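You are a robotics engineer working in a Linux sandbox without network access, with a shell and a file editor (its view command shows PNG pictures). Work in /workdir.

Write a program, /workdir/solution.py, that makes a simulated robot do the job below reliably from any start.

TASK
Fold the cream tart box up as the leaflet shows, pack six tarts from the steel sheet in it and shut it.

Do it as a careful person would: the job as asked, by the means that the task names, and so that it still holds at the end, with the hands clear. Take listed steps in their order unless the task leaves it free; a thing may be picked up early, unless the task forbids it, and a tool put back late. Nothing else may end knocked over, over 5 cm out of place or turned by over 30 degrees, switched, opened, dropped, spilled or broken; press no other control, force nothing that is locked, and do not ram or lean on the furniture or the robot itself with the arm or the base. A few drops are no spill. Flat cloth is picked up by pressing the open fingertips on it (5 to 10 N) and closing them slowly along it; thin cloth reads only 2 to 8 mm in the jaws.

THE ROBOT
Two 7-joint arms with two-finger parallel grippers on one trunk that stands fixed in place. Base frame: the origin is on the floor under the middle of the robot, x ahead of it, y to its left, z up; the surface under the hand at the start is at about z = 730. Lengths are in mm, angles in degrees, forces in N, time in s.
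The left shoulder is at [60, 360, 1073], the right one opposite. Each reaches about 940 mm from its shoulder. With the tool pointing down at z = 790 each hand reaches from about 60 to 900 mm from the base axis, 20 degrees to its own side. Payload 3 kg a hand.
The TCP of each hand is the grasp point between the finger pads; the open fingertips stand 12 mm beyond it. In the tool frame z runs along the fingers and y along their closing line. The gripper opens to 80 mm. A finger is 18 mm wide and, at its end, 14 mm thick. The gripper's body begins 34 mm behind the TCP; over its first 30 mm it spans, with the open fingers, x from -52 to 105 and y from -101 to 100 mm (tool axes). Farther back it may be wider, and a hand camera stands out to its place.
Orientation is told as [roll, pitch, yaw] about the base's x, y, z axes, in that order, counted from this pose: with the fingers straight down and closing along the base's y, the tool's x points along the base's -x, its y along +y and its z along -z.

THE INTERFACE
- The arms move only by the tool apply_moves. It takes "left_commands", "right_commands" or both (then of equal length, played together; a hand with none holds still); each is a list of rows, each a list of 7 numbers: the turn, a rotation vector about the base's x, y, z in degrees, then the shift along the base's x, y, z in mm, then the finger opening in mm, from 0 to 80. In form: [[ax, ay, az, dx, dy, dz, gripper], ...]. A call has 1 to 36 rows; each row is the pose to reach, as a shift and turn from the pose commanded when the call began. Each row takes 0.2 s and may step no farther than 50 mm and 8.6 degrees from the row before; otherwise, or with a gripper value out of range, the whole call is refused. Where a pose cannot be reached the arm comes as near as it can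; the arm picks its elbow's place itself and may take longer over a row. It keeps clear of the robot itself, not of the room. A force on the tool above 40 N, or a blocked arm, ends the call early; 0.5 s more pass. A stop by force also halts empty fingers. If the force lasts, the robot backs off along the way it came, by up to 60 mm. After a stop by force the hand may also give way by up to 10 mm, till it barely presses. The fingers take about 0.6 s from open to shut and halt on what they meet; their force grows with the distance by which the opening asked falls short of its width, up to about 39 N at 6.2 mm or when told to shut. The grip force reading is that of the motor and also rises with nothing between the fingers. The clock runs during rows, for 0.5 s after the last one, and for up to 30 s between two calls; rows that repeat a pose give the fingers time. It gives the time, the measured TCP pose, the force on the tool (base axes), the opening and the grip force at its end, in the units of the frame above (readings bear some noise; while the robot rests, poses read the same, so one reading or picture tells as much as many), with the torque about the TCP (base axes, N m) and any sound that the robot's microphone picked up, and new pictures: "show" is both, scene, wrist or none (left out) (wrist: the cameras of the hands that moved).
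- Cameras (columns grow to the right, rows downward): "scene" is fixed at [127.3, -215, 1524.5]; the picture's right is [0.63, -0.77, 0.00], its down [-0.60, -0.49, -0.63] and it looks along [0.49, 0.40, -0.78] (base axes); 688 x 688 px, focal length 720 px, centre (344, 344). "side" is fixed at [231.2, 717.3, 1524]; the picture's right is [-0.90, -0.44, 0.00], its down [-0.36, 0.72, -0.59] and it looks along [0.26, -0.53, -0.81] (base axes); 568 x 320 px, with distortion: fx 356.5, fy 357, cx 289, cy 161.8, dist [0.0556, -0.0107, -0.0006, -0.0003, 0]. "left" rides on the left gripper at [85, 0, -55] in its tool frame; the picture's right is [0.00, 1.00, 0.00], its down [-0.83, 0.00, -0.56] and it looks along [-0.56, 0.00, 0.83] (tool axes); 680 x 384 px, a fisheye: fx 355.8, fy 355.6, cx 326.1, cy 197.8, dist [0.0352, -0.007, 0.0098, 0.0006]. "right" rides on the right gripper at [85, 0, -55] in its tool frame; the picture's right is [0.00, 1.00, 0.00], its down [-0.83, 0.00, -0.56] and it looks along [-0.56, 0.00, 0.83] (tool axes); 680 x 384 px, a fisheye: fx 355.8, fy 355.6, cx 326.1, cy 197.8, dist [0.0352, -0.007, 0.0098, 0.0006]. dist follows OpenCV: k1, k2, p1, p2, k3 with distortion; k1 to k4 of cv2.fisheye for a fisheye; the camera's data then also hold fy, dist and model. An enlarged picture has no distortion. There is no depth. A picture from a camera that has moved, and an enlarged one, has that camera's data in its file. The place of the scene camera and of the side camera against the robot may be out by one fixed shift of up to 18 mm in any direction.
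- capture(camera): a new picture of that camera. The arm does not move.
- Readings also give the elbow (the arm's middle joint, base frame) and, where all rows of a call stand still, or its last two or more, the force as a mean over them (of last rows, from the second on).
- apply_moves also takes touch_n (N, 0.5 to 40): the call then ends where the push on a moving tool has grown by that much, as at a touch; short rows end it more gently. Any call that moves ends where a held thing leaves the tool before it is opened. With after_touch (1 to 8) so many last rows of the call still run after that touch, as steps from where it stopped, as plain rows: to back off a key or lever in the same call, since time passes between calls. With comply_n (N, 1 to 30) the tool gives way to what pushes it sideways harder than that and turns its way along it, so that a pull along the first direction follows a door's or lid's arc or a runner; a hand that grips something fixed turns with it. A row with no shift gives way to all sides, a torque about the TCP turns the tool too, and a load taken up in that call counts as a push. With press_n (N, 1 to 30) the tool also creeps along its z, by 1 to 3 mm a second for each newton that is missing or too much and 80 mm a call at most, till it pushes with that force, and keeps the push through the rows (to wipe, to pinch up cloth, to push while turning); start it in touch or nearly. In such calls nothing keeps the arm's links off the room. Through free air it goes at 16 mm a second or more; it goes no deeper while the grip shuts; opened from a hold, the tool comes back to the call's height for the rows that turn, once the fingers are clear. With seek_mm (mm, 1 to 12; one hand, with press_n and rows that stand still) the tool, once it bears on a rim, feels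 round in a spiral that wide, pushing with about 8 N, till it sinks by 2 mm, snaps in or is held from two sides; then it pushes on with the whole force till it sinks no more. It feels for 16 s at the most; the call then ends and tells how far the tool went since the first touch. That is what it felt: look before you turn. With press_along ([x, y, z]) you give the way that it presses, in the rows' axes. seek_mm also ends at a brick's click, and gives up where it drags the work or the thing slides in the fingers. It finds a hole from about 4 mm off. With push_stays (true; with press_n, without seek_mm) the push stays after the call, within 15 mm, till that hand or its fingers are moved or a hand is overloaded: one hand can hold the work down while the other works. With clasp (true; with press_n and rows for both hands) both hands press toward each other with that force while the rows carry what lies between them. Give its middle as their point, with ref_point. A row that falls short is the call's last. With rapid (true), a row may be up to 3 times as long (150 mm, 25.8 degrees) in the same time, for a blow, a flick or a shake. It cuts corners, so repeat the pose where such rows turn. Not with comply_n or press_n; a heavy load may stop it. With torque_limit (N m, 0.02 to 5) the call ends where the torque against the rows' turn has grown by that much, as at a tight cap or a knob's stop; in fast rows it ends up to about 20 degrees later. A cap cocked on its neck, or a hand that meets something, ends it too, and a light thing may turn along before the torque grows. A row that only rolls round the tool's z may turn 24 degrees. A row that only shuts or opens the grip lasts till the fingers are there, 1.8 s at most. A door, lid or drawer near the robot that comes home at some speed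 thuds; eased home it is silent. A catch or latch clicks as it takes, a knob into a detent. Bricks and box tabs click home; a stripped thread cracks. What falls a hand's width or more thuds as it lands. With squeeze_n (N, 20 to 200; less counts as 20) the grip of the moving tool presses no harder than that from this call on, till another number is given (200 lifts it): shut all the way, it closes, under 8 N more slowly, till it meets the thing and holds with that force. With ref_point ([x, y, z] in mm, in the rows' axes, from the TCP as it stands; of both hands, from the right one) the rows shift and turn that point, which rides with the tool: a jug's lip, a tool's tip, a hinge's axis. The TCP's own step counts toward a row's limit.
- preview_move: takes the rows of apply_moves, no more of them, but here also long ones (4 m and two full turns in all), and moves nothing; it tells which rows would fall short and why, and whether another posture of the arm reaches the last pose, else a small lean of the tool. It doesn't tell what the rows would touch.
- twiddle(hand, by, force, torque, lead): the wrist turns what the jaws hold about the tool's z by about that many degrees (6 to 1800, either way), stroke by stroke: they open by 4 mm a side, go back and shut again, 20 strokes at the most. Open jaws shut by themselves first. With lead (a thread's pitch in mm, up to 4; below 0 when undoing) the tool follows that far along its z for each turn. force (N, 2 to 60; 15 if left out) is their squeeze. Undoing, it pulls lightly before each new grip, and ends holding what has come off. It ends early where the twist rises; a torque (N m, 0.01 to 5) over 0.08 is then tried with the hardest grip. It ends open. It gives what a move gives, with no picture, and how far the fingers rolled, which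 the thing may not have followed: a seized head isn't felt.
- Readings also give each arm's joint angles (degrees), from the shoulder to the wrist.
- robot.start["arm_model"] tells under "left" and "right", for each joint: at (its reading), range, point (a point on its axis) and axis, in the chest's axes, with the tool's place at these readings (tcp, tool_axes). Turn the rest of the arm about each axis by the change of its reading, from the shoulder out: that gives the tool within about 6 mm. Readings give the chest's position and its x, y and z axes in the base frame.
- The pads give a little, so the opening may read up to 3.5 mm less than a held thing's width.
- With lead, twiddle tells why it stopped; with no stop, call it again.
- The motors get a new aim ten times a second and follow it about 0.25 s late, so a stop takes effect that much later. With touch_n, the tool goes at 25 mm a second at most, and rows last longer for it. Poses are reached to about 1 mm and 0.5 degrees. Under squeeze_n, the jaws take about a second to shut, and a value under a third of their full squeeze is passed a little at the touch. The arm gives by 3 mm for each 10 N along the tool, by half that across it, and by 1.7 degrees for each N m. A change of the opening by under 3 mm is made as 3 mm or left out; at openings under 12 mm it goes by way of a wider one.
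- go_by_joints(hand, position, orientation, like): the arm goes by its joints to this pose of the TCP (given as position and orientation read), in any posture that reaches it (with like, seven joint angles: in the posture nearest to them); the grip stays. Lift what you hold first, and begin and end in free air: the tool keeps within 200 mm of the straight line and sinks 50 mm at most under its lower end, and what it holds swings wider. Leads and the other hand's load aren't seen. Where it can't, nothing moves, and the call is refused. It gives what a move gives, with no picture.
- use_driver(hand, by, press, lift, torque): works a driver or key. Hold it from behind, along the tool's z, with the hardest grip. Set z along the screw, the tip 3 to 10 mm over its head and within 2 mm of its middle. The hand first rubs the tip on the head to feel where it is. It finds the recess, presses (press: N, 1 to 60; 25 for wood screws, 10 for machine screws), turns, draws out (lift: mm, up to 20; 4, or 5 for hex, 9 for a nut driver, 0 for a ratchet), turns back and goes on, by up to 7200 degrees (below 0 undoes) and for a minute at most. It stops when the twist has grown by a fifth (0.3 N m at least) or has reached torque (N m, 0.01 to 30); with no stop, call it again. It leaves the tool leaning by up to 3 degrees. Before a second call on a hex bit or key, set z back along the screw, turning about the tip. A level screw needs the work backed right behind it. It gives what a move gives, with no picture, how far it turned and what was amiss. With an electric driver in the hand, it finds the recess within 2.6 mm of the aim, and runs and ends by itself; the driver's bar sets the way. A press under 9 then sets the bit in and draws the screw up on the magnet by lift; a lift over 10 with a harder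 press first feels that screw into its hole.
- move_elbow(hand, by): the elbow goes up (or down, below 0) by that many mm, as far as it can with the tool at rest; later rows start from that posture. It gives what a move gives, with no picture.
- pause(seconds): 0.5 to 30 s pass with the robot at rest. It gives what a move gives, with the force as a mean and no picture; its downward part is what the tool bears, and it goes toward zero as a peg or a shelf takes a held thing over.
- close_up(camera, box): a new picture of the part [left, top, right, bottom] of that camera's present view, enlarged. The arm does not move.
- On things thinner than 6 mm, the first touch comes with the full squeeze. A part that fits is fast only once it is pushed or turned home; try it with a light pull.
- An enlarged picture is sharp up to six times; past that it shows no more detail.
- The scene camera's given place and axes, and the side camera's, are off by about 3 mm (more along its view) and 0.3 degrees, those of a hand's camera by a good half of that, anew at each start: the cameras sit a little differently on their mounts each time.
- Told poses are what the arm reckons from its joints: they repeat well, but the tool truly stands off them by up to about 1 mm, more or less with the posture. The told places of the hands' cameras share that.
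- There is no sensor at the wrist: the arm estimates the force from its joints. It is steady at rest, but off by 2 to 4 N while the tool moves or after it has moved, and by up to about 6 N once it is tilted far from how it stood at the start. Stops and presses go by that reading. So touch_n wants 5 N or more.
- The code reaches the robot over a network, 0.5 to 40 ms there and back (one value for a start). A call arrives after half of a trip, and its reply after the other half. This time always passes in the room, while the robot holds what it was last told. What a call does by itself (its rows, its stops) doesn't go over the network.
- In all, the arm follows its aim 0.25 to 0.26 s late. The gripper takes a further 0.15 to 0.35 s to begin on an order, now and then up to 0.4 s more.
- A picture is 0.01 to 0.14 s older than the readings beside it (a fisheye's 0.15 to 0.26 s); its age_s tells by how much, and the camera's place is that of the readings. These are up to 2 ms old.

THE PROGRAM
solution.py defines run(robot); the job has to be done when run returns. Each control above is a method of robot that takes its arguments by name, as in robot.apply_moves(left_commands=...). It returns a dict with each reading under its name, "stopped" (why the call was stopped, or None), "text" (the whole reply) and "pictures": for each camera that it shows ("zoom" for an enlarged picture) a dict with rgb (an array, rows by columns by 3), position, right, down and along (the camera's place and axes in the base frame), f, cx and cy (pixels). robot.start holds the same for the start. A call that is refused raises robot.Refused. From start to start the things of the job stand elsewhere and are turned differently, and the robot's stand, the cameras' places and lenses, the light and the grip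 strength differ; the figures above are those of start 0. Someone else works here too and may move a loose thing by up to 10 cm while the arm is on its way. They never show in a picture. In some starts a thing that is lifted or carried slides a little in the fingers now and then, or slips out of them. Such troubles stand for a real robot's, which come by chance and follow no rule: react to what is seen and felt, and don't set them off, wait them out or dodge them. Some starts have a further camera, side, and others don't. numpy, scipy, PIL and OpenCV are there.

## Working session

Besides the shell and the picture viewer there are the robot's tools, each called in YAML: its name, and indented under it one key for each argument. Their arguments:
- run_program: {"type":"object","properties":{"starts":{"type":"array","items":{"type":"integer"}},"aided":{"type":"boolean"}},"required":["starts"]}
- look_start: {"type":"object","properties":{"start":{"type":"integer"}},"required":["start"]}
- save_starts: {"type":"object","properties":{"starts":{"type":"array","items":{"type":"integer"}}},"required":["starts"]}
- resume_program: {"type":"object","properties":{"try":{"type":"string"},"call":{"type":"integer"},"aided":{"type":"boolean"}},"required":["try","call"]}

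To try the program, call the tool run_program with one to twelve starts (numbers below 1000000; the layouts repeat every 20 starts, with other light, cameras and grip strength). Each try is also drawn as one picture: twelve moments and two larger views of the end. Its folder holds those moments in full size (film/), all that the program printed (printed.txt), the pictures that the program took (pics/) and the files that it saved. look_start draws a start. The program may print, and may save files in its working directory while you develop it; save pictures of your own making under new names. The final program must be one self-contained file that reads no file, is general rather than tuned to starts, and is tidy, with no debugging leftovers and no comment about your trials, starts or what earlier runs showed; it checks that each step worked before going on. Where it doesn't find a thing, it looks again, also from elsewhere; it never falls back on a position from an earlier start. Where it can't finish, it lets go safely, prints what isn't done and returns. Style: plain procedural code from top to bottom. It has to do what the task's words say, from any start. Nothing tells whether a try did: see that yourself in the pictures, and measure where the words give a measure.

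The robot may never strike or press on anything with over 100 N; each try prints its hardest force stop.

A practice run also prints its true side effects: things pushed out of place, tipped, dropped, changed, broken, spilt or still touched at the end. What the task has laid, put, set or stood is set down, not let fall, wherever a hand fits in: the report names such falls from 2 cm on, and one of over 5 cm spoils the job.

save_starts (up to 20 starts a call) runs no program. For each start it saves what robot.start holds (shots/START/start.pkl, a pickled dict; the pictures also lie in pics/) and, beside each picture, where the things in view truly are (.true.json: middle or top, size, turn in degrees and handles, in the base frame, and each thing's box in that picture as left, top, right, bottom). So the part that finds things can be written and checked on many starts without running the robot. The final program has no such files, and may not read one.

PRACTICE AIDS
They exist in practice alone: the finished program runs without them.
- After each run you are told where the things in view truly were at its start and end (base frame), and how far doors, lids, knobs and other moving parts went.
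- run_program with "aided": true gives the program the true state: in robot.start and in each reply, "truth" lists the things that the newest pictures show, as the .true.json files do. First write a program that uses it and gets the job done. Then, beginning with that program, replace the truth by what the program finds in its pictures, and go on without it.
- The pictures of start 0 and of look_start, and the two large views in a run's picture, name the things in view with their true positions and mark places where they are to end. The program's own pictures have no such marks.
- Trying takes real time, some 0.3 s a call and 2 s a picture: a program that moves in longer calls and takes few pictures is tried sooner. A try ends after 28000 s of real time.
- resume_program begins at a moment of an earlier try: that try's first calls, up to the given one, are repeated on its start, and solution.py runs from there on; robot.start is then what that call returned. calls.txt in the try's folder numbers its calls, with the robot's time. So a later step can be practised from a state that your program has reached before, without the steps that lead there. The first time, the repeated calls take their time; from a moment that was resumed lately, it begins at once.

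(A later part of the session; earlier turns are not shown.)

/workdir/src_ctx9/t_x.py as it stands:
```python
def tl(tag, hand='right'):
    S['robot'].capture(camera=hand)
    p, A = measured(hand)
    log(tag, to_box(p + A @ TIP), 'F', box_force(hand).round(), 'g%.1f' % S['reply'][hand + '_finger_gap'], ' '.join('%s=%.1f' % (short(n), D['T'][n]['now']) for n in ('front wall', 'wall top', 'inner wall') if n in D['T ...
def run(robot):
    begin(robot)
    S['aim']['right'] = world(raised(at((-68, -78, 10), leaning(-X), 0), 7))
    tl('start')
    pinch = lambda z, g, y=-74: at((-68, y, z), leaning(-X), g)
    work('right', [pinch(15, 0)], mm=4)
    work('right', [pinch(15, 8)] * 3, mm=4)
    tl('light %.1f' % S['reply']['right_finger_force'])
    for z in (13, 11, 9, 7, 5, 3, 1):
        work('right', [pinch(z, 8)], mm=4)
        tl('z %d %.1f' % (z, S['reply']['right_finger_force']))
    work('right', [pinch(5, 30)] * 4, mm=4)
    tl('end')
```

```bash
cd /workdir && cat src/c_plan.py src/d_look.py
```

```text
# ---------------------------------------------------------------- where there is room to work

HAND_BODY = np.array([(x, y, -34) for x in (-32, 32) for y in (-101, 0, 101)]
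                     + [(105, -18, -40), (105, 18, -40), (-52, 0, -40)], float)
STAND_FRONT, STAND_TOP = 165.0, 740.0
ORIGIN = {'x': 0.0, 'y': 0.0, 'yaw': 0.0}


def leaflet_distance(points):
    x, y, yaw = S['leaflet']
    dx, dy, height = points[..., 0] - x, points[..., 1] - y, points[..., 2] - TABLE
    depth, across = dx * cos(yaw) + dy * sin(yaw), dy * cos(yaw) - dx * sin(yaw)
    return np.maximum(np.maximum(height * sin(20) - depth * cos(20), abs(across) - 210), height - 265)


def sheet_distance(points):
    (x, y), (length, width), yaw = S['sheet']
    dx, dy = points[..., 0] - x, points[..., 1] - y
    along, across = dx * cos(yaw) + dy * sin(yaw), dy * cos(yaw) - dx * sin(yaw)
    return np.maximum(np.maximum(abs(along) - length / 2, abs(across) - width / 2) - 46, (points[..., 2] - TABLE - S['sheet top']) * 3)


def clearance(points):
    """How far sets of points keep from the leaflet, the sheet with its tarts and the wall."""
    return np.minimum(np.minimum(leaflet_distance(points), sheet_distance(points)), S['wall'] - points[..., 1]).min(-1)


def placed(points, places):
    """Points of the box frame in the base frame, for each of many places (x, y, yaw) of the box."""
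    points = np.asarray(points, np.float32)
    x, y, yaw = np.asarray(places, np.float32).T[..., None]
    c, s = cos(yaw), sin(yaw)
    return np.stack(np.broadcast_arrays(x + points[:, 0] * c - points[:, 1] * s,
                                        y + points[:, 0] * s + points[:, 1] * c, points[:, 2] + TABLE), -1)


def box_margin(places):
    """Room around the box as it is folded now, with its base well on the table."""
    corners = np.vstack(list(panel_corners({**S['box'], **ORIGIN}).values()))
    hull = cv2.convexHull(corners[:, :2].astype(np.float32))[:, 0]
    rim = np.vstack([np.linspace(a, b, int(np.linalg.norm(b - a) / 60) + 1, endpoint=False)
                     for a, b in zip(hull, np.roll(hull, -1, 0))])
    points = placed(np.c_[rim, np.zeros(len(rim))], places)
    on_table = placed([(0, 0, 0), (0, 70, 0)], places)[..., 0].min(1) - S['edge'] - 35
    return np.min([clearance(points), points[..., 0].min(1) - STAND_FRONT, on_table], 0)


def hand_margin(hand, pose, places):
    """Room and reach for a hand at a pose of the box frame."""
    tcp, axes, opening = pose
    fingers = [(0, side * (opening / 2 + 14), TIP[2]) for side in (-1, 1)]
    points = placed(tcp + np.vstack([fingers, HAND_BODY]) @ axes.T, places)
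    arm = placed([tcp + axes @ WRIST], places)[:, 0, :2] - S['shoulder'][hand][:2]
    reach = np.hypot(*arm.T)
    twist = np.degrees(np.arctan2(-axes[1, 0], -axes[0, 0]) - np.arctan2(arm[:, 1], arm[:, 0]))
    margins = [clearance(points), np.maximum(points[..., 0] - STAND_FRONT, 3 * (points[..., 2] - STAND_TOP - 10)).min(1) - 20,
               790 - reach, reach - 275, 145 - abs(wrapped(twist + np.asarray(places)[:, 2] + 45 * SIDE[hand]))]
    if (tcp + axes @ TIP)[2] < 5:
        margins.append(points[:, :2, 0].min(1) - S['edge'])
    return np.min(margins, 0)


def wrists(stance, places):
    return [placed([stance[hand][0] + stance[hand][1] @ WRIST], places)[:, 0, :2] for hand in HANDS]


def wrists_apart(stance, places):
    """Room between the right wrist and the housing of the left one, which stands out back and to the right."""
    left, right = (wrist @ [1, 1j] for wrist in wrists(stance, places))
    left_back, right_back = (np.exp(1j * np.angle(S['shoulder'][hand] @ [1, 1j, 0] - wrist))
                             for hand, wrist in zip(HANDS, (left, right)))
    across = np.min([abs(left + left_back * housing - right - right_back * back)
                     for housing in (88 + 30j, 88 + 90j) for back in (0, 44, 88)], 0)
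    return np.hypot(across, (stance['left'][0][2] - stance['right'][0][2]) / 2) - 95


def arms_margin(stance, places):
    """Both arms have room where the wrists keep apart, or where the wall lets the left forearm swing outward."""
    return np.maximum(wrists_apart(stance, places), S['wall'] - np.minimum(wrists(stance, places)[0][:, 1] + 315, 745))


def work_margin(stances, places):
    """The least room that the box and the hands have at each place. A stance gives a pose for one or both hands."""
    hands = [hand_margin(hand, pose, places) for stance in stances for hand, pose in stance.items()]
    return np.min([box_margin(places), *hands], 0)


def box_place():
    return np.array([S['box'][name] for name in PLACE])


def lattice(low, high, steps):
    return np.stack(np.meshgrid(*[np.arange(a, b + 1, s) for a, b, s in zip(low, high, steps)], indexing='ij'), -1)


def step_margin(stances, yaws, places):
    """Room for a step whose stances suit the arms best while the box's turn lies in a range."""
    yaw = np.asarray(places)[:, 2]
    arms = [arms_margin(stance, places) for stance in stances if len(stance) == 2]
    return np.min([work_margin(stances, places), 20 + 1.5 * np.minimum(yaw - yaws[0], yaws[1] - yaw), *arms], 0)


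def best_place(stances, later, yaws):
    """A near place with room for the stances, if possible also for the later ones, and how much room that is."""
    places = lattice((S['edge'] + 40, -40, yaws[0] - 15), (S['edge'] + 400, 400, yaws[1] + 15), (15, 15, 5)).reshape(-1, 3)
    for _ in range(2):
        margins = step_margin(stances, yaws, places)
        near_best = margins > min(margins.max(), 20) - 20
        places, margins = places[near_best], margins[near_best]
        worth = (np.minimum(margins, 20) + 0.5 * np.clip(work_margin(later, places), -20, 25)
                 - 0.015 * np.linalg.norm((places - box_place()) * [1, 1, 3], axis=1))
        place, margin = places[worth.argmax()], margins[worth.argmax()]
        places = place + lattice((-15, -15, -4), (15, 15, 4), (3, 3, 1)).reshape(-1, 3)
    return place, margin


def plan_path(goal, stances):
    """Closely spaced places from the box's own to the goal, along the way that has the most room."""
    start, steps = box_place(), np.array([10, 10, 4.0])
    low = np.minimum(start, goal) - [110, 110, 12]
    places = lattice(low, np.maximum(start, goal) + [110, 110, 12], steps)
    index = np.arange(places[..., 0].size).reshape(places.shape[:3])
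    places = places.reshape(-1, 3)
    cost = 1 + (np.maximum(0, 22 - work_margin(stances, places)) / 6) ** 2
    sources, targets, weights = [], [], []
    for step in list(np.ndindex(3, 3, 3))[:13]:
        step = np.array(step) - 1
        a = index[tuple(slice(max(0, -d), n - max(0, d)) for d, n in zip(step, index.shape))].ravel()
        b = index[tuple(slice(max(0, d), n - max(0, -d)) for d, n in zip(step, index.shape))].ravel()
        sources.append(a)
        targets.append(b)
        weights.append(np.linalg.norm(step) * (cost[a] + cost[b]))
    graph = csr_matrix((np.concatenate(weights), (np.concatenate(sources), np.concatenate(targets))), (len(places),) * 2)
    first, last = (index[tuple(np.round((p - low) / steps).astype(int))] for p in (start, goal))
    toward_goal = dijkstra(graph, directed=False, indices=last, return_predecessors=True)[1]
    nodes = [first]
    while nodes[-1] != last:
        nodes.append(toward_goal[nodes[-1]])
    path = np.vstack([start, places[nodes[1:-1]], goal])
    for _ in range(3):
        path[1:-1] = (path[:-2] + 2 * path[1:-1] + path[2:]) / 4
    return path


# ---------------------------------------------------------------- keeping track of the box

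def parked(hand):
    return above(370, min(S.get('wall', 650) - 155, 600), 340, -90) if hand == 'left' else above(420, -170, 290, 90)


def let_go():
    """Free both hands from whatever they touch and lift them clear. A pinning hand holds the card down till last."""
    for _ in range(4):
        pinning, S['pinning'] = S['pinning'], None
        ways = {}
        for hand in HANDS:
            position, axes, opening = S['aim'][hand]
            gap = S['reply'][hand + '_finger_gap']
            loose = position, axes, min(gap + 24, 80) if S['reply'][hand + '_finger_force'] > 1 else opening
            rise = max(0, 100 - tip_height(hand))
            ways[hand] = [loose] * 4 + [raised(loose, rise / 5), raised(loose, rise)]
        try:
            if pinning:
                move(pinning, [raised((*measured(pinning), 80), CARD - 3 - tip_height(pinning))], mm=2)
                move(OTHER[pinning], ways.pop(OTHER[pinning]), mm=15)
            return move_both(ways, mm=15)
        except Trouble as trouble:
            print('On letting go:', trouble)


def homeward(hand, position):
    return unit((S['shoulder'][hand] - position) * [1, 1, 0])


def draw_back(hand):
    """Take a hand up and toward its own shoulder, and from there to its parking place."""
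    position, axes, opening = S['aim'][hand]
    move(hand, [(position + homeward(hand, position) * back + Z * max(0, height - tip_height(hand)), axes, opening)
                for back, height in ((20, 160), (70, 240))])
    go({hand: parked(hand)}, 280)
    set_posture(hand)


def lift_to(goals):
    """Bring hands to goals high over the table, one by one where they are in each other's way."""
    for order in ((), HANDS, HANDS[::-1], HANDS):
        try:
            for hand in order:
                draw_back(hand)
            go(goals, 280 if order else 200)
            break
        except Trouble as trouble:
            print('On lifting the hands:', trouble)
            let_go()
    else:
        raise Unfinished('the hands cannot be lifted clear')
    for hand in goals:
        set_posture(hand)


def overview():
    """A picture of the box from each hand, high on either side of it."""
    corners = np.vstack(list(panel_corners(S['box']).values()))
    x, y, _ = (corners.min(0) + corners.max(0)) / 2
    x, y = np.clip(x, 380, 560), np.clip(y, 0, 340)
    lift_to({'left': above(x, y + 135, 280, -90), 'right': above(x, y - 135, 280, 90)})
    return [snap(hand) for hand in HANDS]


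def distance_moved(a, b):
    return np.linalg.norm((to_world([(0, -100, 0), (0, 200, 0)], a) - to_world([(0, -100, 0), (0, 200, 0)], b)), axis=1).max()


def sprung_hinges(box):
    """The creases that have been bent and stand at whatever angle they have sprung back to."""
    walls = ['left side', 'right side', 'front wall', 'wall top', 'inner wall'] if box.get('inner wall', 0) < 90 else []
    return [name for name in walls + ['left wing', 'right wing', 'tuck', 'back wall', 'lid'] if box.get(name, 0) > 3]


def locate(choices=({},)):
    """Look where the box is and which of several sets of hinge angles it has. Gives how far it has moved."""
    before = S['box']
    box = {**before, **choices[0]}
    for attempt in range(4):
        views = overview()
        if attempt:
            span = 24 if attempt == 1 else 60
            box = search(views, box, box['yaw'] + np.arange(-span, span + 1, 4))
        box = scan_hinges(views, fit(views, box)[0], choices)
        box, agreeing, spread = fit(views, box, sprung_hinges(box), (10, 6, 4, 3))
        if agreeing > 60 and spread < 1.5 and contradiction(views, box) < 0.15:
            S['box'] = box
            return distance_moved(before, box)
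        if attempt:
            S['box'] = box
    raise Unfinished('the box cannot be made out')


def hover(stance, height=200, ahead=()):
    """Bring hands to poses just over the box and make sure that it is still where it was seen.

    Where the stances ahead bring the wrists close, the left forearm is first swung out of the right hand's way.
    """
    if any(wrists_apart(coming, [box_place()])[0] < 20 for coming in ahead):
        position, axes, opening = world(raised(stance['right'], 65))
        aside = position + 90 * homeward('right', position), axes, opening
        go({'left': world(raised(stance['left'], 65)), 'right': aside}, height)
        set_posture('left', 44)
        height = 130
    go({hand: world(pose) for hand, pose in stance.items()}, height)
    views = [snap(hand) for hand in HANDS]
    box, _, spread = fit(views, S['box'], sprung_hinges(S['box']))
    doubted = S.pop('doubted', None)
    confirmed = doubted and distance_moved(doubted, S['box']) < 3
    if not confirmed and (distance_moved(box, S['box']) > 5 + 3 * min(spread, 4) or contradiction(views, box) > 0.35):
        S['doubted'] = S['box']
        raise Trouble('the box seems to have moved')


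def gather_tarts(views):
    """The tarts that the views show, each from the camera that is most nearly over it."""
    sightings = [(np.linalg.norm(tart - view['position'][:2]), tuple(tart)) for view in views for tart in find_tarts(view, 22.5)]
    tarts = []
    for distance, tart in sorted(sightings):
        if distance < 420 and all(np.linalg.norm(other - tart) > 30 for other in tarts):
            tarts.append(np.array(tart))
    return tarts


def survey():
    """Find the flat blank, the tarts and the bounds of the table, and calibrate the hand cameras on the blank."""
    views = [view_of(hand, S['robot'].start['pictures'][hand]) for hand in HANDS if hand in S['robot'].start['pictures']]
    for x, apart in ((480, 0), (400, -70), (540, 50)):
        lift_to({'left': above(x, 420 + apart, 290, -90), 'right': above(x, -150 - apart, 290, 90)})
        fresh = [snap(hand) for hand in HANDS]
        S['box'] = fit(fresh, search(fresh, ORIGIN, np.arange(-180, 180, 5)))[0]
        if contradiction(fresh, S['box']) < 0.3:
            break
    else:
        raise Unfinished('the blank is not to be seen')
    for _ in range(3):
        blank = overview()
        x, y, _ = to_world((0, 60, 0))
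        x = np.clip(x - 70, 370, 480)
        lift_to({'left': above(x, min(y + 130, 480), 280, -10), 'right': above(x, y - 150, 280, 20)})
        blank += [snap(hand) for hand in HANDS]
        box = calibrate(blank, fit(blank, S['box'])[0])
        if contradiction(blank, box) < 0.1:
            break
        S['mount'] = {hand: np.zeros(7) for hand in HANDS}
        S['box'] = fit(blank[2:], search(blank[2:], box, box['yaw'] + np.arange(-40, 41, 4)))[0]
    S['box'] = box
    views += fresh + blank
    for x, y in ((420, -100), (560, -100), (480, 150)):
        if len(gather_tarts(views)) >= 6:
            break
        lift_to({'left': parked('left'), 'right': above(x, y, 280, 90)})
        views.append(snap('right'))
    tarts = gather_tarts(views)
    if len(tarts) < 4:
        raise Unfinished('the tarts are not to be seen')
    S['sheet'] = cv2.minAreaRect(np.float32(tarts))
    S['sheet top'] = 26
    read_table(views)


# ---------------------------------------------------------------- moving the box

def on_card(x, y, camera_side):
    return at((x, y, CARD), leaning(camera_side), 14)


def on_side(hand, z=16, opening=None, y=20):
    """Astride the side wall that is nearer to the hand."""
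    if opening is None:
        opening = 36 if S['box'].get(hand + ' side', 0) > 70 else 80
    return at((92 * SIDE[hand], y, z), leaning(Y * SIDE[hand]), opening)


SLIDE_GRIPS = [{'left': on_card(*left, left_side), 'right': on_card(*right, right_side)}
               for left, right in (((118, 100), (-118, -103)), ((118, 100), (-20, -150)), ((20, 200), (20, -150)),
                                   ((40, 100), (-118, -103)), ((-20, 100), (-20, -150)))
               for left_side in (X, Y) for right_side in (-X, -Y)]


def along_path(pose, path):
    return [world(pose, dict(zip(PLACE, place))) for place in path]


def slide(goal):
    """Slide the flat blank to a place under the fingertips of both hands."""
    line = np.linspace(box_place(), goal, 6)
    grip = max(SLIDE_GRIPS, key=lambda g: min(work_margin([g], line).min(), 15))
    path = plan_path(goal, [grip])
    hover({hand: raised(pose, 70) for hand, pose in grip.items()})
    move_both({hand: [world(raised(pose, 4))] for hand, pose in grip.items()}, mm=15)
    move_both({hand: [world(raised(pose, -2.5))] for hand, pose in grip.items()}, mm=1.8)
    move_both({hand: along_path(raised(pose, -2.5), path) for hand, pose in grip.items()}, mm=6, degrees=1.2)
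    S['box'] = {**S['box'], **dict(zip(PLACE, goal))}
    move_both({hand: [world(raised(pose, z)) for z in (4, 12, 80)] for hand, pose in grip.items()})


def pinch_side(hand, y=20):
    work(hand, [on_side(hand, y=y)], mm=15)
    work(hand, [on_side(hand, opening=0, y=y)] * 5, squeeze_n=25)
    if S['reply'][hand + '_finger_gap'] < 0.8:
        raise Trouble('the side wall is not between the fingers')


def release_side(hand, y=20):
    work(hand, [on_side(hand, opening=0, y=y)] + [on_side(hand, y=y)] * 4 + [on_side(hand, 90, y=y)], mm=20)


def carry(goal, hands):
    """Take the box by a side wall and lead it over the table to a place."""
    line = np.linspace(box_place(), goal, 6)
    hand = max(hands, key=lambda h: hand_margin(h, on_side(h), line).min())
    path = plan_path(goal, [{hand: on_side(hand)}])
    lift_to({OTHER[hand]: parked(OTHER[hand])})
    hover({hand: on_side(hand, 75)})
    pinch_side(hand)
    move(hand, along_path(on_side(hand, 17.5, 0), path), mm=12, degrees=4)
    S['box'] = {**S['box'], **dict(zip(PLACE, goal))}
    release_side(hand)


def make_room(stances, later, yaws):
    """Move the box, if need be, to where the hands have room for their stances."""
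    for attempt in range(5):
        goal, best = best_place(stances, later, yaws)
        if step_margin(stances, yaws, [box_place()])[0] >= min(best - 5, 4) - 2 * attempt:
            return
        upright = [hand for hand in HANDS if S['box'].get(hand + ' side', 0) > 36]
        if upright:
            carry(goal, upright)
        else:
            slide(goal)
        locate()
```

```bash
cd /workdir && cat src/e_fold.py; cat dev.py devx.sh lg.sh fn.sh ed.py
```

```text
# ---------------------------------------------------------------- folding

def press_down(hand, pin, newtons=24):
    """Pin the card to the table."""
    work(hand, [raised(pin, 3)], mm=15)
    S['pinning'] = hand
    idle = reading(hand, 'contact_force')[2]
    depth = 0.29 * newtons
    work(hand, [raised(pin, -depth)], mm=2.1)
    force = max(reading(hand, 'contact_force')[2] - idle, 1)
    work(hand, [raised(pin, -depth * np.clip(newtons / force, 1, 2))], mm=2.1)
    S['pinned at'] = measured(hand)[0]


def follow_pin(hand):
    """Allow for the card having slid as far as the pinning hand has given way."""
    (dx, dy, _), S['pinned at'] = measured(hand)[0] - S['pinned at'], measured(hand)[0]
    S['box'] = {**S['box'], 'x': S['box']['x'] + dx, 'y': S['box']['y'] + dy}


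def lift_off(hand, pin):
    S['pinning'] = None
    work(hand, [raised(pin, 4)], mm=4)
    work(hand, [raised(pin, 80)], mm=20)


def skim_height(hand, pose, gap):
    """Feel for the table under a pose of height 0. Gives the aim at which the fingertips clear it by a gap."""
    work(hand, [raised(pose, 2.5)], mm=15)
    work(hand, [raised(pose, -2.2)], mm=0.7)
    z = tip_height(hand) + gap
    work(hand, [raised(pose, z)] * 3)
    return 2 * z - tip_height(hand)


def push_edge(hand, pose, out):
    """From a pose at an edge, push on it with about 17 N. Gives how far the aim then lies beyond the edge."""
    idle = box_force(hand) @ out
    for depth in (7, 9, 11, 13):
        work(hand, [(pose[0] - out * depth, *pose[1:])], mm=2.2)
        if box_force(hand) @ out - idle > 15:
            break
    return depth


def flap(name, hand, crease, out, length, opening, top, hold, pin):
    """A flap that one hand bends to an angle and holds there for some seconds, while the other pins the card."""
    return {'name': name, 'hand': hand, 'crease': np.array([*crease, 0.0]), 'out': out, 'length': length,
            'opening': opening, 'top': top, 'hold': hold, 'pin': pin}


def pin_at(x, y, camera_side):
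    return at((x, y, CARD), leaning(camera_side), 80)


SIDES = [flap(hand + ' side', hand, (91.5 * s, 25 * s), X * s, 45, 60, 147, 20, pin_at(-62 * s, -40 * s, -X * s))
         for hand, s in (('right', -1), ('left', 1))]
WINGS = [flap(hand + ' wing', hand, (86.6 * s, 205), X * s, 37, 36, 155, 12, pin_at(-58 * s, 205, -X * s))
         for hand, s in (('left', 1), ('right', -1))]
TUCK = flap('tuck', 'left', (0, 264.5), Y, 36.5, 60, 116, 12, at((0, 133, CARD), leaning(-Y, 20), 80, TIP_BACK))
BACK = flap('back wall', 'left', (0, 76.5), Y, 188, 60, 90, 8, on_side('right', 12, 0, -25))


def by_flap(part, distance, z, lean=0):
    """The inner edges of the fingertips at a distance out from a flap's crease and at a height."""
    return at(part['crease'] + part['out'] * distance + Z * z, leaning(part['out'], lean), part['opening'], TIP_FRONT)


def under_flap(part, angle, overlap=9):
    """The fingers behind the edge of a flap that stands at an angle."""
    lean = min(15, 178 - angle)
    slope, length = max(angle, 90 - lean), part['length']
    if angle < 90:
        overlap = min(overlap, (length * sin(angle) - 2 - 18 * sin(lean)) / sin(slope))
    return by_flap(part, length * cos(angle) + CARD / 2 * sin(angle) - overlap * cos(slope),
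                   length * sin(angle) + CARD / 2 * (1 - cos(angle)) - overlap * sin(slope), lean)


def flap_stances(part):
    poses = [by_flap(part, part['length'] + 5, 0), by_flap(part, part['length'] + 5, 7, 15),
             under_flap(part, 90), under_flap(part, part['top'])]
    return [{part['hand']: pose, OTHER[part['hand']]: part['pin']} for pose in poses]


def fold_flap(part):
    """Push on the flap's edge and lift it by friction, get under it, bend it well over and hold it."""
    hand, pinning, length = part['hand'], OTHER[part['hand']], part['length']
    hover({hand: by_flap(part, length + 5, 75), pinning: raised(part['pin'], 72)}, ahead=flap_stances(part))
    press_down(pinning, part['pin'])
    z = skim_height(hand, by_flap(part, length + 5, 0), 0.7)
    depth = push_edge(hand, by_flap(part, length, z), part['out'])
    work(hand, [by_flap(part, length * cos(angle) - depth, z + length * sin(angle), min(15, 2.3 * angle))
                for angle in np.r_[1, 2.5, 4, 6, 8, 11:56:4, 55, 55, 55, 55, 55]])
    work(hand, [by_flap(part, length * cos(angle) + out, length * sin(angle), 15) for angle, out in ((48, -5), (42, 2), (30, 8))]
         + [by_flap(part, length + 7, 7, 15)], mm=5)
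    follow_pin(pinning)
    work(hand, [by_flap(part, length - 3, 6.5, 15)], mm=3)
    work(hand, [under_flap(part, angle) for angle in np.r_[24:61:4, np.linspace(67, part['top'], 13)]])
    pause(part['hold'])
    work(hand, [under_flap(part, angle) for angle in np.linspace(part['top'] - 10, 70, 8)]
         + [by_flap(part, 22, 45, 8), by_flap(part, 26, 75)])
    lift_off(pinning, part['pin'])


def ear(side, end, hand, pin):
    return {'name': f'{side} {end} ear', 'hand': hand, 'x': SIDE[side], 'y': 1 if end == 'back' else -1, 'pin': pin}


EARS = [ear('right', 'back', 'right', pin_at(68, 170, X)), ear('left', 'back', 'left', pin_at(-64, -107, -X)),
        ear('right', 'front', 'right', pin_at(64, 170, X)), ear('left', 'front', 'right', pin_at(64, 170, X))]


# An ear's angle, and how far in from the side and out from the ear's crease the fingertips then are.
EAR_WAY = np.array([(-25, -25, 45), (-10, -20.4, 59), (6, -5, 59.4), (25, 9, 55), (48, 22, 46), (62, 27, 39), (74, 31.5, 32.7),
                    (86, 33.5, 26), (105, 32.5, 17.8), (120, 29, 11.5), (135, 23.5, 6.1), (143, 20.5, 3.7)]).T


def behind_ear(part, angle, z=14):
    """The nearly shut fingers behind an ear that is turned in by an angle."""
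    inward, outward = (np.interp(angle, EAR_WAY[0], way) for way in EAR_WAY[1:])
    axes = leaning(-X, -part['x'] * np.interp(angle, [50, 90], [20, 0]))
    return at((part['x'] * (91.5 - inward), part['y'] * (73.5 + outward), z), axes, 4)


def ear_stances(part):
    return [{part['hand']: behind_ear(part, angle), OTHER[part['hand']]: part['pin']} for angle in (-15, 10, 50, 90, 138)]


def fold_ear(part):
    hand, pinning = part['hand'], OTHER[part['hand']]
    hover({hand: behind_ear(part, -25, 80), pinning: raised(part['pin'], 72)}, ahead=ear_stances(part))
    press_down(pinning, part['pin'], 16)
    work(hand, [behind_ear(part, -25)], mm=15)
    work(hand, [behind_ear(part, angle) for angle in np.r_[-10:138:10, 138]])
    pause(8)
    work(hand, [behind_ear(part, angle) for angle in np.r_[125:62:-15, 62]] + [behind_ear(part, 62, 75)])
    lift_off(pinning, part['pin'])


FRONT_PIN = pin_at(55, 92, X)
FRONT_CREASE, FRONT_EDGE = -76.5, -170.2


def by_front(x, y, z, lean=0, opening=38):
    """The outer face of the finger that is nearer to the box, at its tip."""
    return at((x, y, z), rot(X, lean) @ leaning(-X), opening, (0, opening / 2 + 14, TIP[2]))


def front_stances():
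    poses = [by_front(-18, FRONT_EDGE - 8, 0, 0, 14), by_front(-68, FRONT_EDGE - 14, 5.5), by_front(-68, -38, 10)]
    return [{'left': FRONT_PIN, 'right': pose} for pose in poses]


def lift_front_edge():
    z = skim_height('right', by_front(-18, FRONT_EDGE - 4, 0, 0, 14), 0.6)
    radius = FRONT_CREASE - FRONT_EDGE - push_edge('right', by_front(-18, FRONT_EDGE, z, 0, 14), -Y)
    work('right', [by_front(-18, FRONT_CREASE - np.sqrt(radius ** 2 - h ** 2), z + h, min(10, 1.8 * h), 14)
                   for h in (0.7, 2, 3.5, 5.5, 8, 11, 14, 18, 22, 26, 30, 35, 40, 45, 50)])
    work('right', [by_front(-18, FRONT_CREASE - np.sqrt(93.8 ** 2 - h ** 2), h - 9, 10, 14) for h in (45, 35, 25)]
         + [by_front(-18, FRONT_EDGE - 8, 6, 10, 14)], mm=8)


def rolling(wall, curl):
    """The fingertip near the inner wall's end, with the front wall at an angle and the rest curled in by another."""
    return by_front(-68, FRONT_CREASE - 45.2 * cos(wall) - 40 * cos(wall + curl) - CARD / 2 * sin(wall + curl),
                    1.5 + 45.2 * sin(wall) + 40 * sin(wall + curl) - CARD / 2 * cos(wall + curl), 10)


def propping(wall):
    """The rear finger behind the front wall at an angle, with the other finger over the curled inner wall."""
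    place = (-68, FRONT_CREASE - 38 * cos(wall) - CARD / 2 * sin(wall), 1.5 + 38 * sin(wall))
    return at(place, rot(X, 10 + 0.7 * (90 - wall)) @ leaning(-X), 38, (0, -19, TIP[2]))


def rolling_way(curl):
    """Poses that raise the front wall and turn the inner wall down, from as far as it is curled already."""
    down = [(h, np.interp(h, [15, 37], [0, 10])) for h in (53, 49, 45, 41, 37, 33, 29, 25, 20, 15, 10)]
    if curl > 90:
        return ([raised(propping(42), 45)] + [propping(a) for a in range(42, 91, 6)]
                + [by_front(-68, np.interp(h, [25, 45], [-36, -28]), h, lean) for h, lean in down[2:]])
    outside = by_front(-68, FRONT_EDGE - 14, 5.5)
    if curl < 15:
        up = [by_front(-68, FRONT_CREASE - 96.5 * cos(a) - CARD / 2 * sin(a) + 1.5, max(5.5, 96.5 * sin(a) - 9.5),
                       np.interp(a, [10, 30], [0, 10])) for a in np.r_[6:51:4, 55:91:5]]
    else:
        up = [rolling(a, min(curl, 70)) for a in np.linspace(10, 90, 17)]
    return ([opened(outside, 14), outside, outside] + up + [rolling(90, a) for a in np.arange(7.5, 76, 7.5) if a > curl]
            + [by_front(-68, -38.5, h, lean) for h, lean in down])


def pinching(y, z, opening):
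    return at((-68, y, z), leaning(-X), opening)


def roll_front():
    """Raise the front wall, roll the inner wall over the ears, pinch it shut and stroke its tabs down into the slots."""
    box = S['box']
    hover({'right': by_front(-18, FRONT_EDGE - 14, 80, 0, 14), 'left': raised(FRONT_PIN, 75)}, ahead=front_stances())
    press_down('left', FRONT_PIN)
    if box.get('front wall', 0) < 20:
        lift_front_edge()
    work('right', rolling_way(box.get('wall top', 0) + box.get('inner wall', 0)), mm=15)
    work('right', [pinching(-65.5, 10, 25)] * 4, squeeze_n=200)
    for z in (10, 12, 14, 16, 18, 18):
        gap = S['reply']['right_finger_gap']
        if gap > 14:
            work('right', [pinching(-79.8 + gap / 2, z, gap - 7)] * 4)
    work('right', [pinching(-73.5, 16, 0)] * 4)
    work('right', [pinching(-73.5, 15, 7.5)] * 3)
    work('right', [pinching(-73.5, 3.5, 7.5)], mm=1.5)
    work('right', [pinching(-74, 6, 30)] * 4 + [pinching(-74, 80, 30)], mm=15)
    lift_off('left', FRONT_PIN)


def on_rim(z):
    return at((0, -70, z), leaning(-Y), 80)


def press_front():
    """Press the rolled wall down over both its tabs."""
    hover({'right': on_rim(80)})
    work('right', [on_rim(53)], mm=15)
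    work('right', [on_rim(39)] * 3, mm=1.5)
    work('right', [on_rim(53)], mm=4)
    work('right', [on_rim(90)], mm=20)


def back_stances():
    poses = [by_flap(BACK, 215, 0), by_flap(BACK, 203, 12, 15), under_flap(BACK, 90, 15)]
    return [{'left': pose, 'right': BACK['pin']} for pose in poses]


def raise_back():
    """Lift the lid at its far end and swing it up with the back wall, while the other hand holds a side."""
    hover({'left': by_flap(BACK, 215, 75), 'right': on_side('right', 80, y=-25)})
    pinch_side('right', -25)
    work('right', [BACK['pin']], mm=1.5)
    z = skim_height('left', by_flap(BACK, 215, 0), 1.2)
    work('left', [by_flap(BACK, 194, z)], mm=6)
    work('left', [by_flap(BACK, 185.4, z)], mm=2.2)
    work('left', [by_flap(BACK, 185.4 * cos(angle), z + 185.4 * sin(angle), min(15, 2 * angle))
                  for angle in np.r_[0.4, 1, 2, 3, 4, 6, 8, 10:41:3]])
    work('left', [by_flap(BACK, 185.4 * cos(angle), z + 185.4 * sin(angle), 15) for angle in (35, 30, 25, 20, 15, 10, 6)]
         + [by_flap(BACK, 203, 12, 15)])
    work('left', [under_flap(BACK, angle, 15) for angle in np.r_[8:65:4, 66:91:4]])
    pause(BACK['hold'])
    work('left', [under_flap(BACK, angle, 15) for angle in range(84, 35, -6)] + [by_flap(BACK, 205, 95, 15), by_flap(BACK, 205, 215, 15)])
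    release_side('right', -25)
#!/usr/bin/env python3
"""dev.py [last] | dev.py RUN STEP [last]: build solution.py with the harness"""
import sys,glob,json,py_compile
s=''.join(open(f).read() for f in sorted(glob.glob('/workdir/src/[a-g]_*.py')))+open('/workdir/src/z_dev.py').read()
a=sys.argv[1:]
if len(a)>=2:
    d=glob.glob('/workdir/runs/'+a[0]+'*')[0]
    st=[j for j in map(json.loads,open(d+'/state.jsonl')) if j['step']==int(a[1])][0]
    s=s.replace('RESUME = None','RESUME = '+repr(st)); print(d.split('/')[-1],'call',st['call']); a=a[2:]
if a: s=s.replace('LAST = 99','LAST = '+a[0])
open('/workdir/solution.py','w').write(s); py_compile.compile('/workdir/solution.py',doraise=True)
#!/bin/bash
./dev.py $1 $2; cat ${3:-src/t_x.py} >> solution.py; python3 -m py_compile solution.py
#!/bin/bash
# lg.sh RUN [width] [fromstep]
for d in runs/$1*; do echo "== $d"; python3 - $d ${2:-190} ${3:-0} <<'PY'
import sys,re
d,w,s=sys.argv[1],int(sys.argv[2]),int(sys.argv[3]); on=s==0; last={}
for l in open(d+'/log.txt'):
    if ' STEP ' in l: on=int(l.split()[3])>=s
    if '     fit' in l or '  room ' in l or '!! stopped' in l: continue
    l=re.sub(r"\{'left': array.*",'',l); l=re.sub(r' \(the readings are from.*|; the commanded pose.*|out of reach, approached as far as the arm can','',l)
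    if ' located ' in l:
        a,_,b=l.partition('|'); out=[]
        for k,part in (('m',a),('t',b)):
            def keep(m):
                key=k+m.group(1); v=int(m.group(2)); old=last.get(key,0)
                if abs(v-old)<3: return ''
                last[key]=v; return m.group(0)
            out.append(re.sub(r' (\w+)=(-?\d+)',keep,part.rstrip('\n')))
        l='|'.join(out).replace('located moved','loc').replace('TRUE ','').replace(' t0)',')')
    if on: print(re.sub(r' +',' ',l.rstrip())[:w])
PY
done
m () 
{ 
    awk -v a=$2 -v b=$3 '$1>=a && $1<=b' runs/$1/moves.txt | sed -e 's/  */ /g' -e 's/\[ /[/g' | cut -c1-170;
    echo
}
import re
def sub(f,a,b,n=1):
    s=open(f).read(); assert s.count(a)>=1,(f,a); open(f,'w').write(s.replace(a,b) if n==0 else s.replace(a,b,n))
def between(f,a,b,new):
    s=open(f).read(); i=s.index(a); j=s.index(b,i) if b else len(s); open(f,'w').write(s[:i]+new+s[j:])
A,B,C,Dl,E,F,G,Zd=['/workdir/src/'+x for x in ('a_motion.py','b_vision.py','c_plan.py','d_look.py','e_fold.py','f_pack.py','g_run.py','z_dev.py')]
```

```bash
cd /workdir && ./lg.sh 090 220 12 | head -60; cat runs/090_start21/printed.txt | tail -20; cat src/t_x.py; ls runs/090_start21 | head; cat mk.sh
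```

```text
== runs/090_start21
 340 737 STEP 12 pack
 343 740 tarts in [] out [[477.0, -54.0], [545.0, -28.0], [612.0, -2.0], [451.0, 14.0], [518.0, 40.0], [586.0, 66.0]] TRUE [[587.0, 66.0, 744.0], [451.0, 14.0, 744.0], [477.0, -55.0, 744.0], [545.0, -29.0, 744.0], [519.0
 352 752 PRINT On packing: stopped in row 2 (right hand): the held thing left the tool
 357 760 tarts in [] out [[478.0, -54.0], [545.0, -28.0], [613.0, -2.0], [451.0, 14.0], [519.0, 40.0], [586.0, 66.0]] TRUE [[587.0, 66.0, 744.0], [451.0, 14.0, 744.0], [477.0, -55.0, 744.0], [545.0, -29.0, 744.0], [519.0
 366 772 PRINT On packing: stopped in row 2 (right hand): the held thing left the tool
 371 779 tarts in [] out [[477.0, -54.0], [545.0, -28.0], [613.0, -2.0], [451.0, 14.0], [518.0, 40.0], [585.0, 67.0]] TRUE [[587.0, 66.0, 744.0], [451.0, 14.0, 744.0], [477.0, -55.0, 744.0], [545.0, -29.0, 744.0], [519.0
 380 792 PRINT On packing: stopped in row 2 (right hand): the held thing left the tool
 385 800 tarts in [] out [[477.0, -54.0], [545.0, -28.0], [612.0, -2.0], [451.0, 15.0], [518.0, 41.0], [585.0, 67.0]] TRUE [[586.0, 67.0, 744.0], [450.0, 14.0, 744.0], [477.0, -55.0, 744.0], [545.0, -29.0, 744.0], [519.0
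 395 814 PRINT On packing: stopped in row 1 (right hand): the held thing left the tool
 397 816 !! ['heard: thud']
 400 820 tarts in [] out [[477.0, -54.0], [545.0, -28.0], [612.0, -2.0], [571.0, 26.0], [451.0, 14.0], [518.0, 41.0]] TRUE [[572.0, 25.0, 744.0], [450.0, 14.0, 744.0], [477.0, -55.0, 744.0], [545.0, -29.0, 744.0], [519.0
 405 829 PRINT On packing: stopped in row 5 (right hand): the force on the tool passed its limit at 40 N
 410 836 tarts in [] out [[477.0, -54.0], [545.0, -28.0], [612.0, -2.0], [572.0, 26.0], [451.0, 14.0], [518.0, 41.0]] TRUE [[573.0, 25.0, 744.0], [451.0, 14.0, 744.0], [477.0, -55.0, 744.0], [545.0, -29.0, 744.0], [519.0
 419 848 PRINT On packing: stopped in row 2 (right hand): the held thing left the tool
 424 856 tarts in [] out [[477.0, -54.0], [545.0, -28.0], [612.0, -2.0], [451.0, 14.0], [518.0, 41.0]] TRUE [[572.0, 25.0, 753.0], [450.0, 14.0, 744.0], [477.0, -55.0, 744.0], [545.0, -29.0, 744.0], [518.0, 41.0, 744.0],
 433 869 PRINT On packing: stopped in row 2 (right hand): the held thing left the tool
 438 876 tarts in [] out [[477.0, -54.0], [545.0, -28.0], [612.0, -2.0], [451.0, 14.0], [517.0, 41.0]] TRUE [[572.0, 25.0, 753.0], [450.0, 14.0, 744.0], [477.0, -55.0, 744.0], [545.0, -29.0, 744.0], [518.0, 41.0, 744.0],
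 447 889 PRINT On packing: stopped in row 2 (right hand): the held thing left the tool
 452 896 tarts in [] out [[477.0, -54.0], [545.0, -27.0], [612.0, -1.0], [451.0, 15.0], [517.0, 42.0]] TRUE [[572.0, 25.0, 753.0], [450.0, 14.0, 744.0], [477.0, -55.0, 744.0], [545.0, -29.0, 744.0], [518.0, 41.0, 744.0],
 461 910 PRINT On packing: stopped in row 2 (right hand): the held thing left the tool
 466 918 tarts in [] out [[477.0, -54.0], [545.0, -27.0], [612.0, -1.0], [450.0, 15.0], [516.0, 42.0]] TRUE [[572.0, 25.0, 753.0], [450.0, 14.0, 744.0], [477.0, -55.0, 744.0], [545.0, -29.0, 744.0], [517.0, 42.0, 744.0],
 476 931 PRINT On packing: stopped in row 1 (right hand): the held thing left the tool
 482 940 tarts in [] out [[477.0, -54.0], [545.0, -28.0], [612.0, -2.0], [451.0, 14.0], [516.0, 42.0]] TRUE [[572.0, 25.0, 753.0], [450.0, 14.0, 744.0], [477.0, -55.0, 744.0], [545.0, -29.0, 744.0], [517.0, 42.0, 744.0],
 492 954 PRINT On packing: stopped in row 1 (right hand): the held thing left the tool
 497 961 tarts in [] out [[477.0, -54.0], [545.0, -28.0], [612.0, -2.0], [451.0, 15.0], [516.0, 42.0]] TRUE [[572.0, 25.0, 753.0], [450.0, 14.0, 744.0], [477.0, -55.0, 744.0], [545.0, -29.0, 744.0], [517.0, 42.0, 744.0],
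 506 975 PRINT On packing: stopped in row 2 (right hand): the held thing left the tool
 508 977 !! ['heard: thud']
 508 979 PRINT Not done: not all six tarts are packed
solution.py:451: RuntimeWarning: invalid value encountered in sqrt
  spread = np.sqrt(np.diag(np.linalg.pinv(result.jac.T @ result.jac)))
On packing: stopped in row 2 (right hand): the held thing left the tool; the commanded pose is now the measured one
On packing: stopped in row 2 (right hand): the held thing left the tool; the commanded pose is now the measured one
On packing: stopped in row 2 (right hand): the held thing left the tool; the commanded pose is now the measured one
On packing: stopped in row 1 (right hand): the held thing left the tool; the commanded pose is now the measured one
On packing: stopped in row 5 (right hand): the force on the tool passed its limit at 40 N (the readings are from after the stop); the commanded pose is now the measured one
On packing: stopped in row 2 (right hand): the held thing left the tool; the commanded pose is now the measured one
On packing: stopped in row 2 (right hand): the held thing left the tool; the commanded pose is now the measured one
On packing: stopped in row 2 (right hand): the held thing left the tool; the commanded pose is now the measured one
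On packing: stopped in row 2 (right hand): the held thing left the tool; the commanded pose is now the measured one
On packing: stopped in row 1 (right hand): the held thing left the tool; the commanded pose is now the measured one
On packing: stopped in row 1 (right hand): the held thing left the tool; the commanded pose is now the measured one
On packing: stopped in row 2 (right hand): the held thing left the tool; the commanded pose is now the measured one
Not done: not all six tarts are packed
def rep(tag):
    log(tag, ' | '.join('%s sw %.0f e %s j %s' % (h[0], forearm_swing(h), reading(h, 'elbow').round(), reading(h, 'joint angles').round()) for h in HANDS))
def run(robot):
    begin(robot)
    part = WINGS[0]
    for place in ((536, 194, 66), (560, 120, 66), (560, 100, 90), (520, 130, 45), (600, 150, 66)):
      for near in (0, 1):
        S['box'] = dict(zip(PLACE, place))
        try:
            lift_to({h: parked(h) for h in HANDS})
            goals = {'left': world(by_flap(part, 42, 100))}
            if near: goals['right'] = world(raised(part['pin'], 100))
            go(goals, 200); rep('%s %d hover' % (place, near))
            if near: work('right', [raised(part['pin'], 35)])
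            work('left', [by_flap(part, 42, 35)], mm=15); rep('   down')
            work('left', [by_flap(part, 42, 42, 15)]); rep('   lean')
        except Trouble as t:
            log('trouble', t); let_go()
calls.txt
film
film.png
log.txt
moves.txt
pics
printed.txt
solution.py
state.jsonl
#!/bin/bash
cat "$@" > solution.py; python3 -m py_compile solution.py
```

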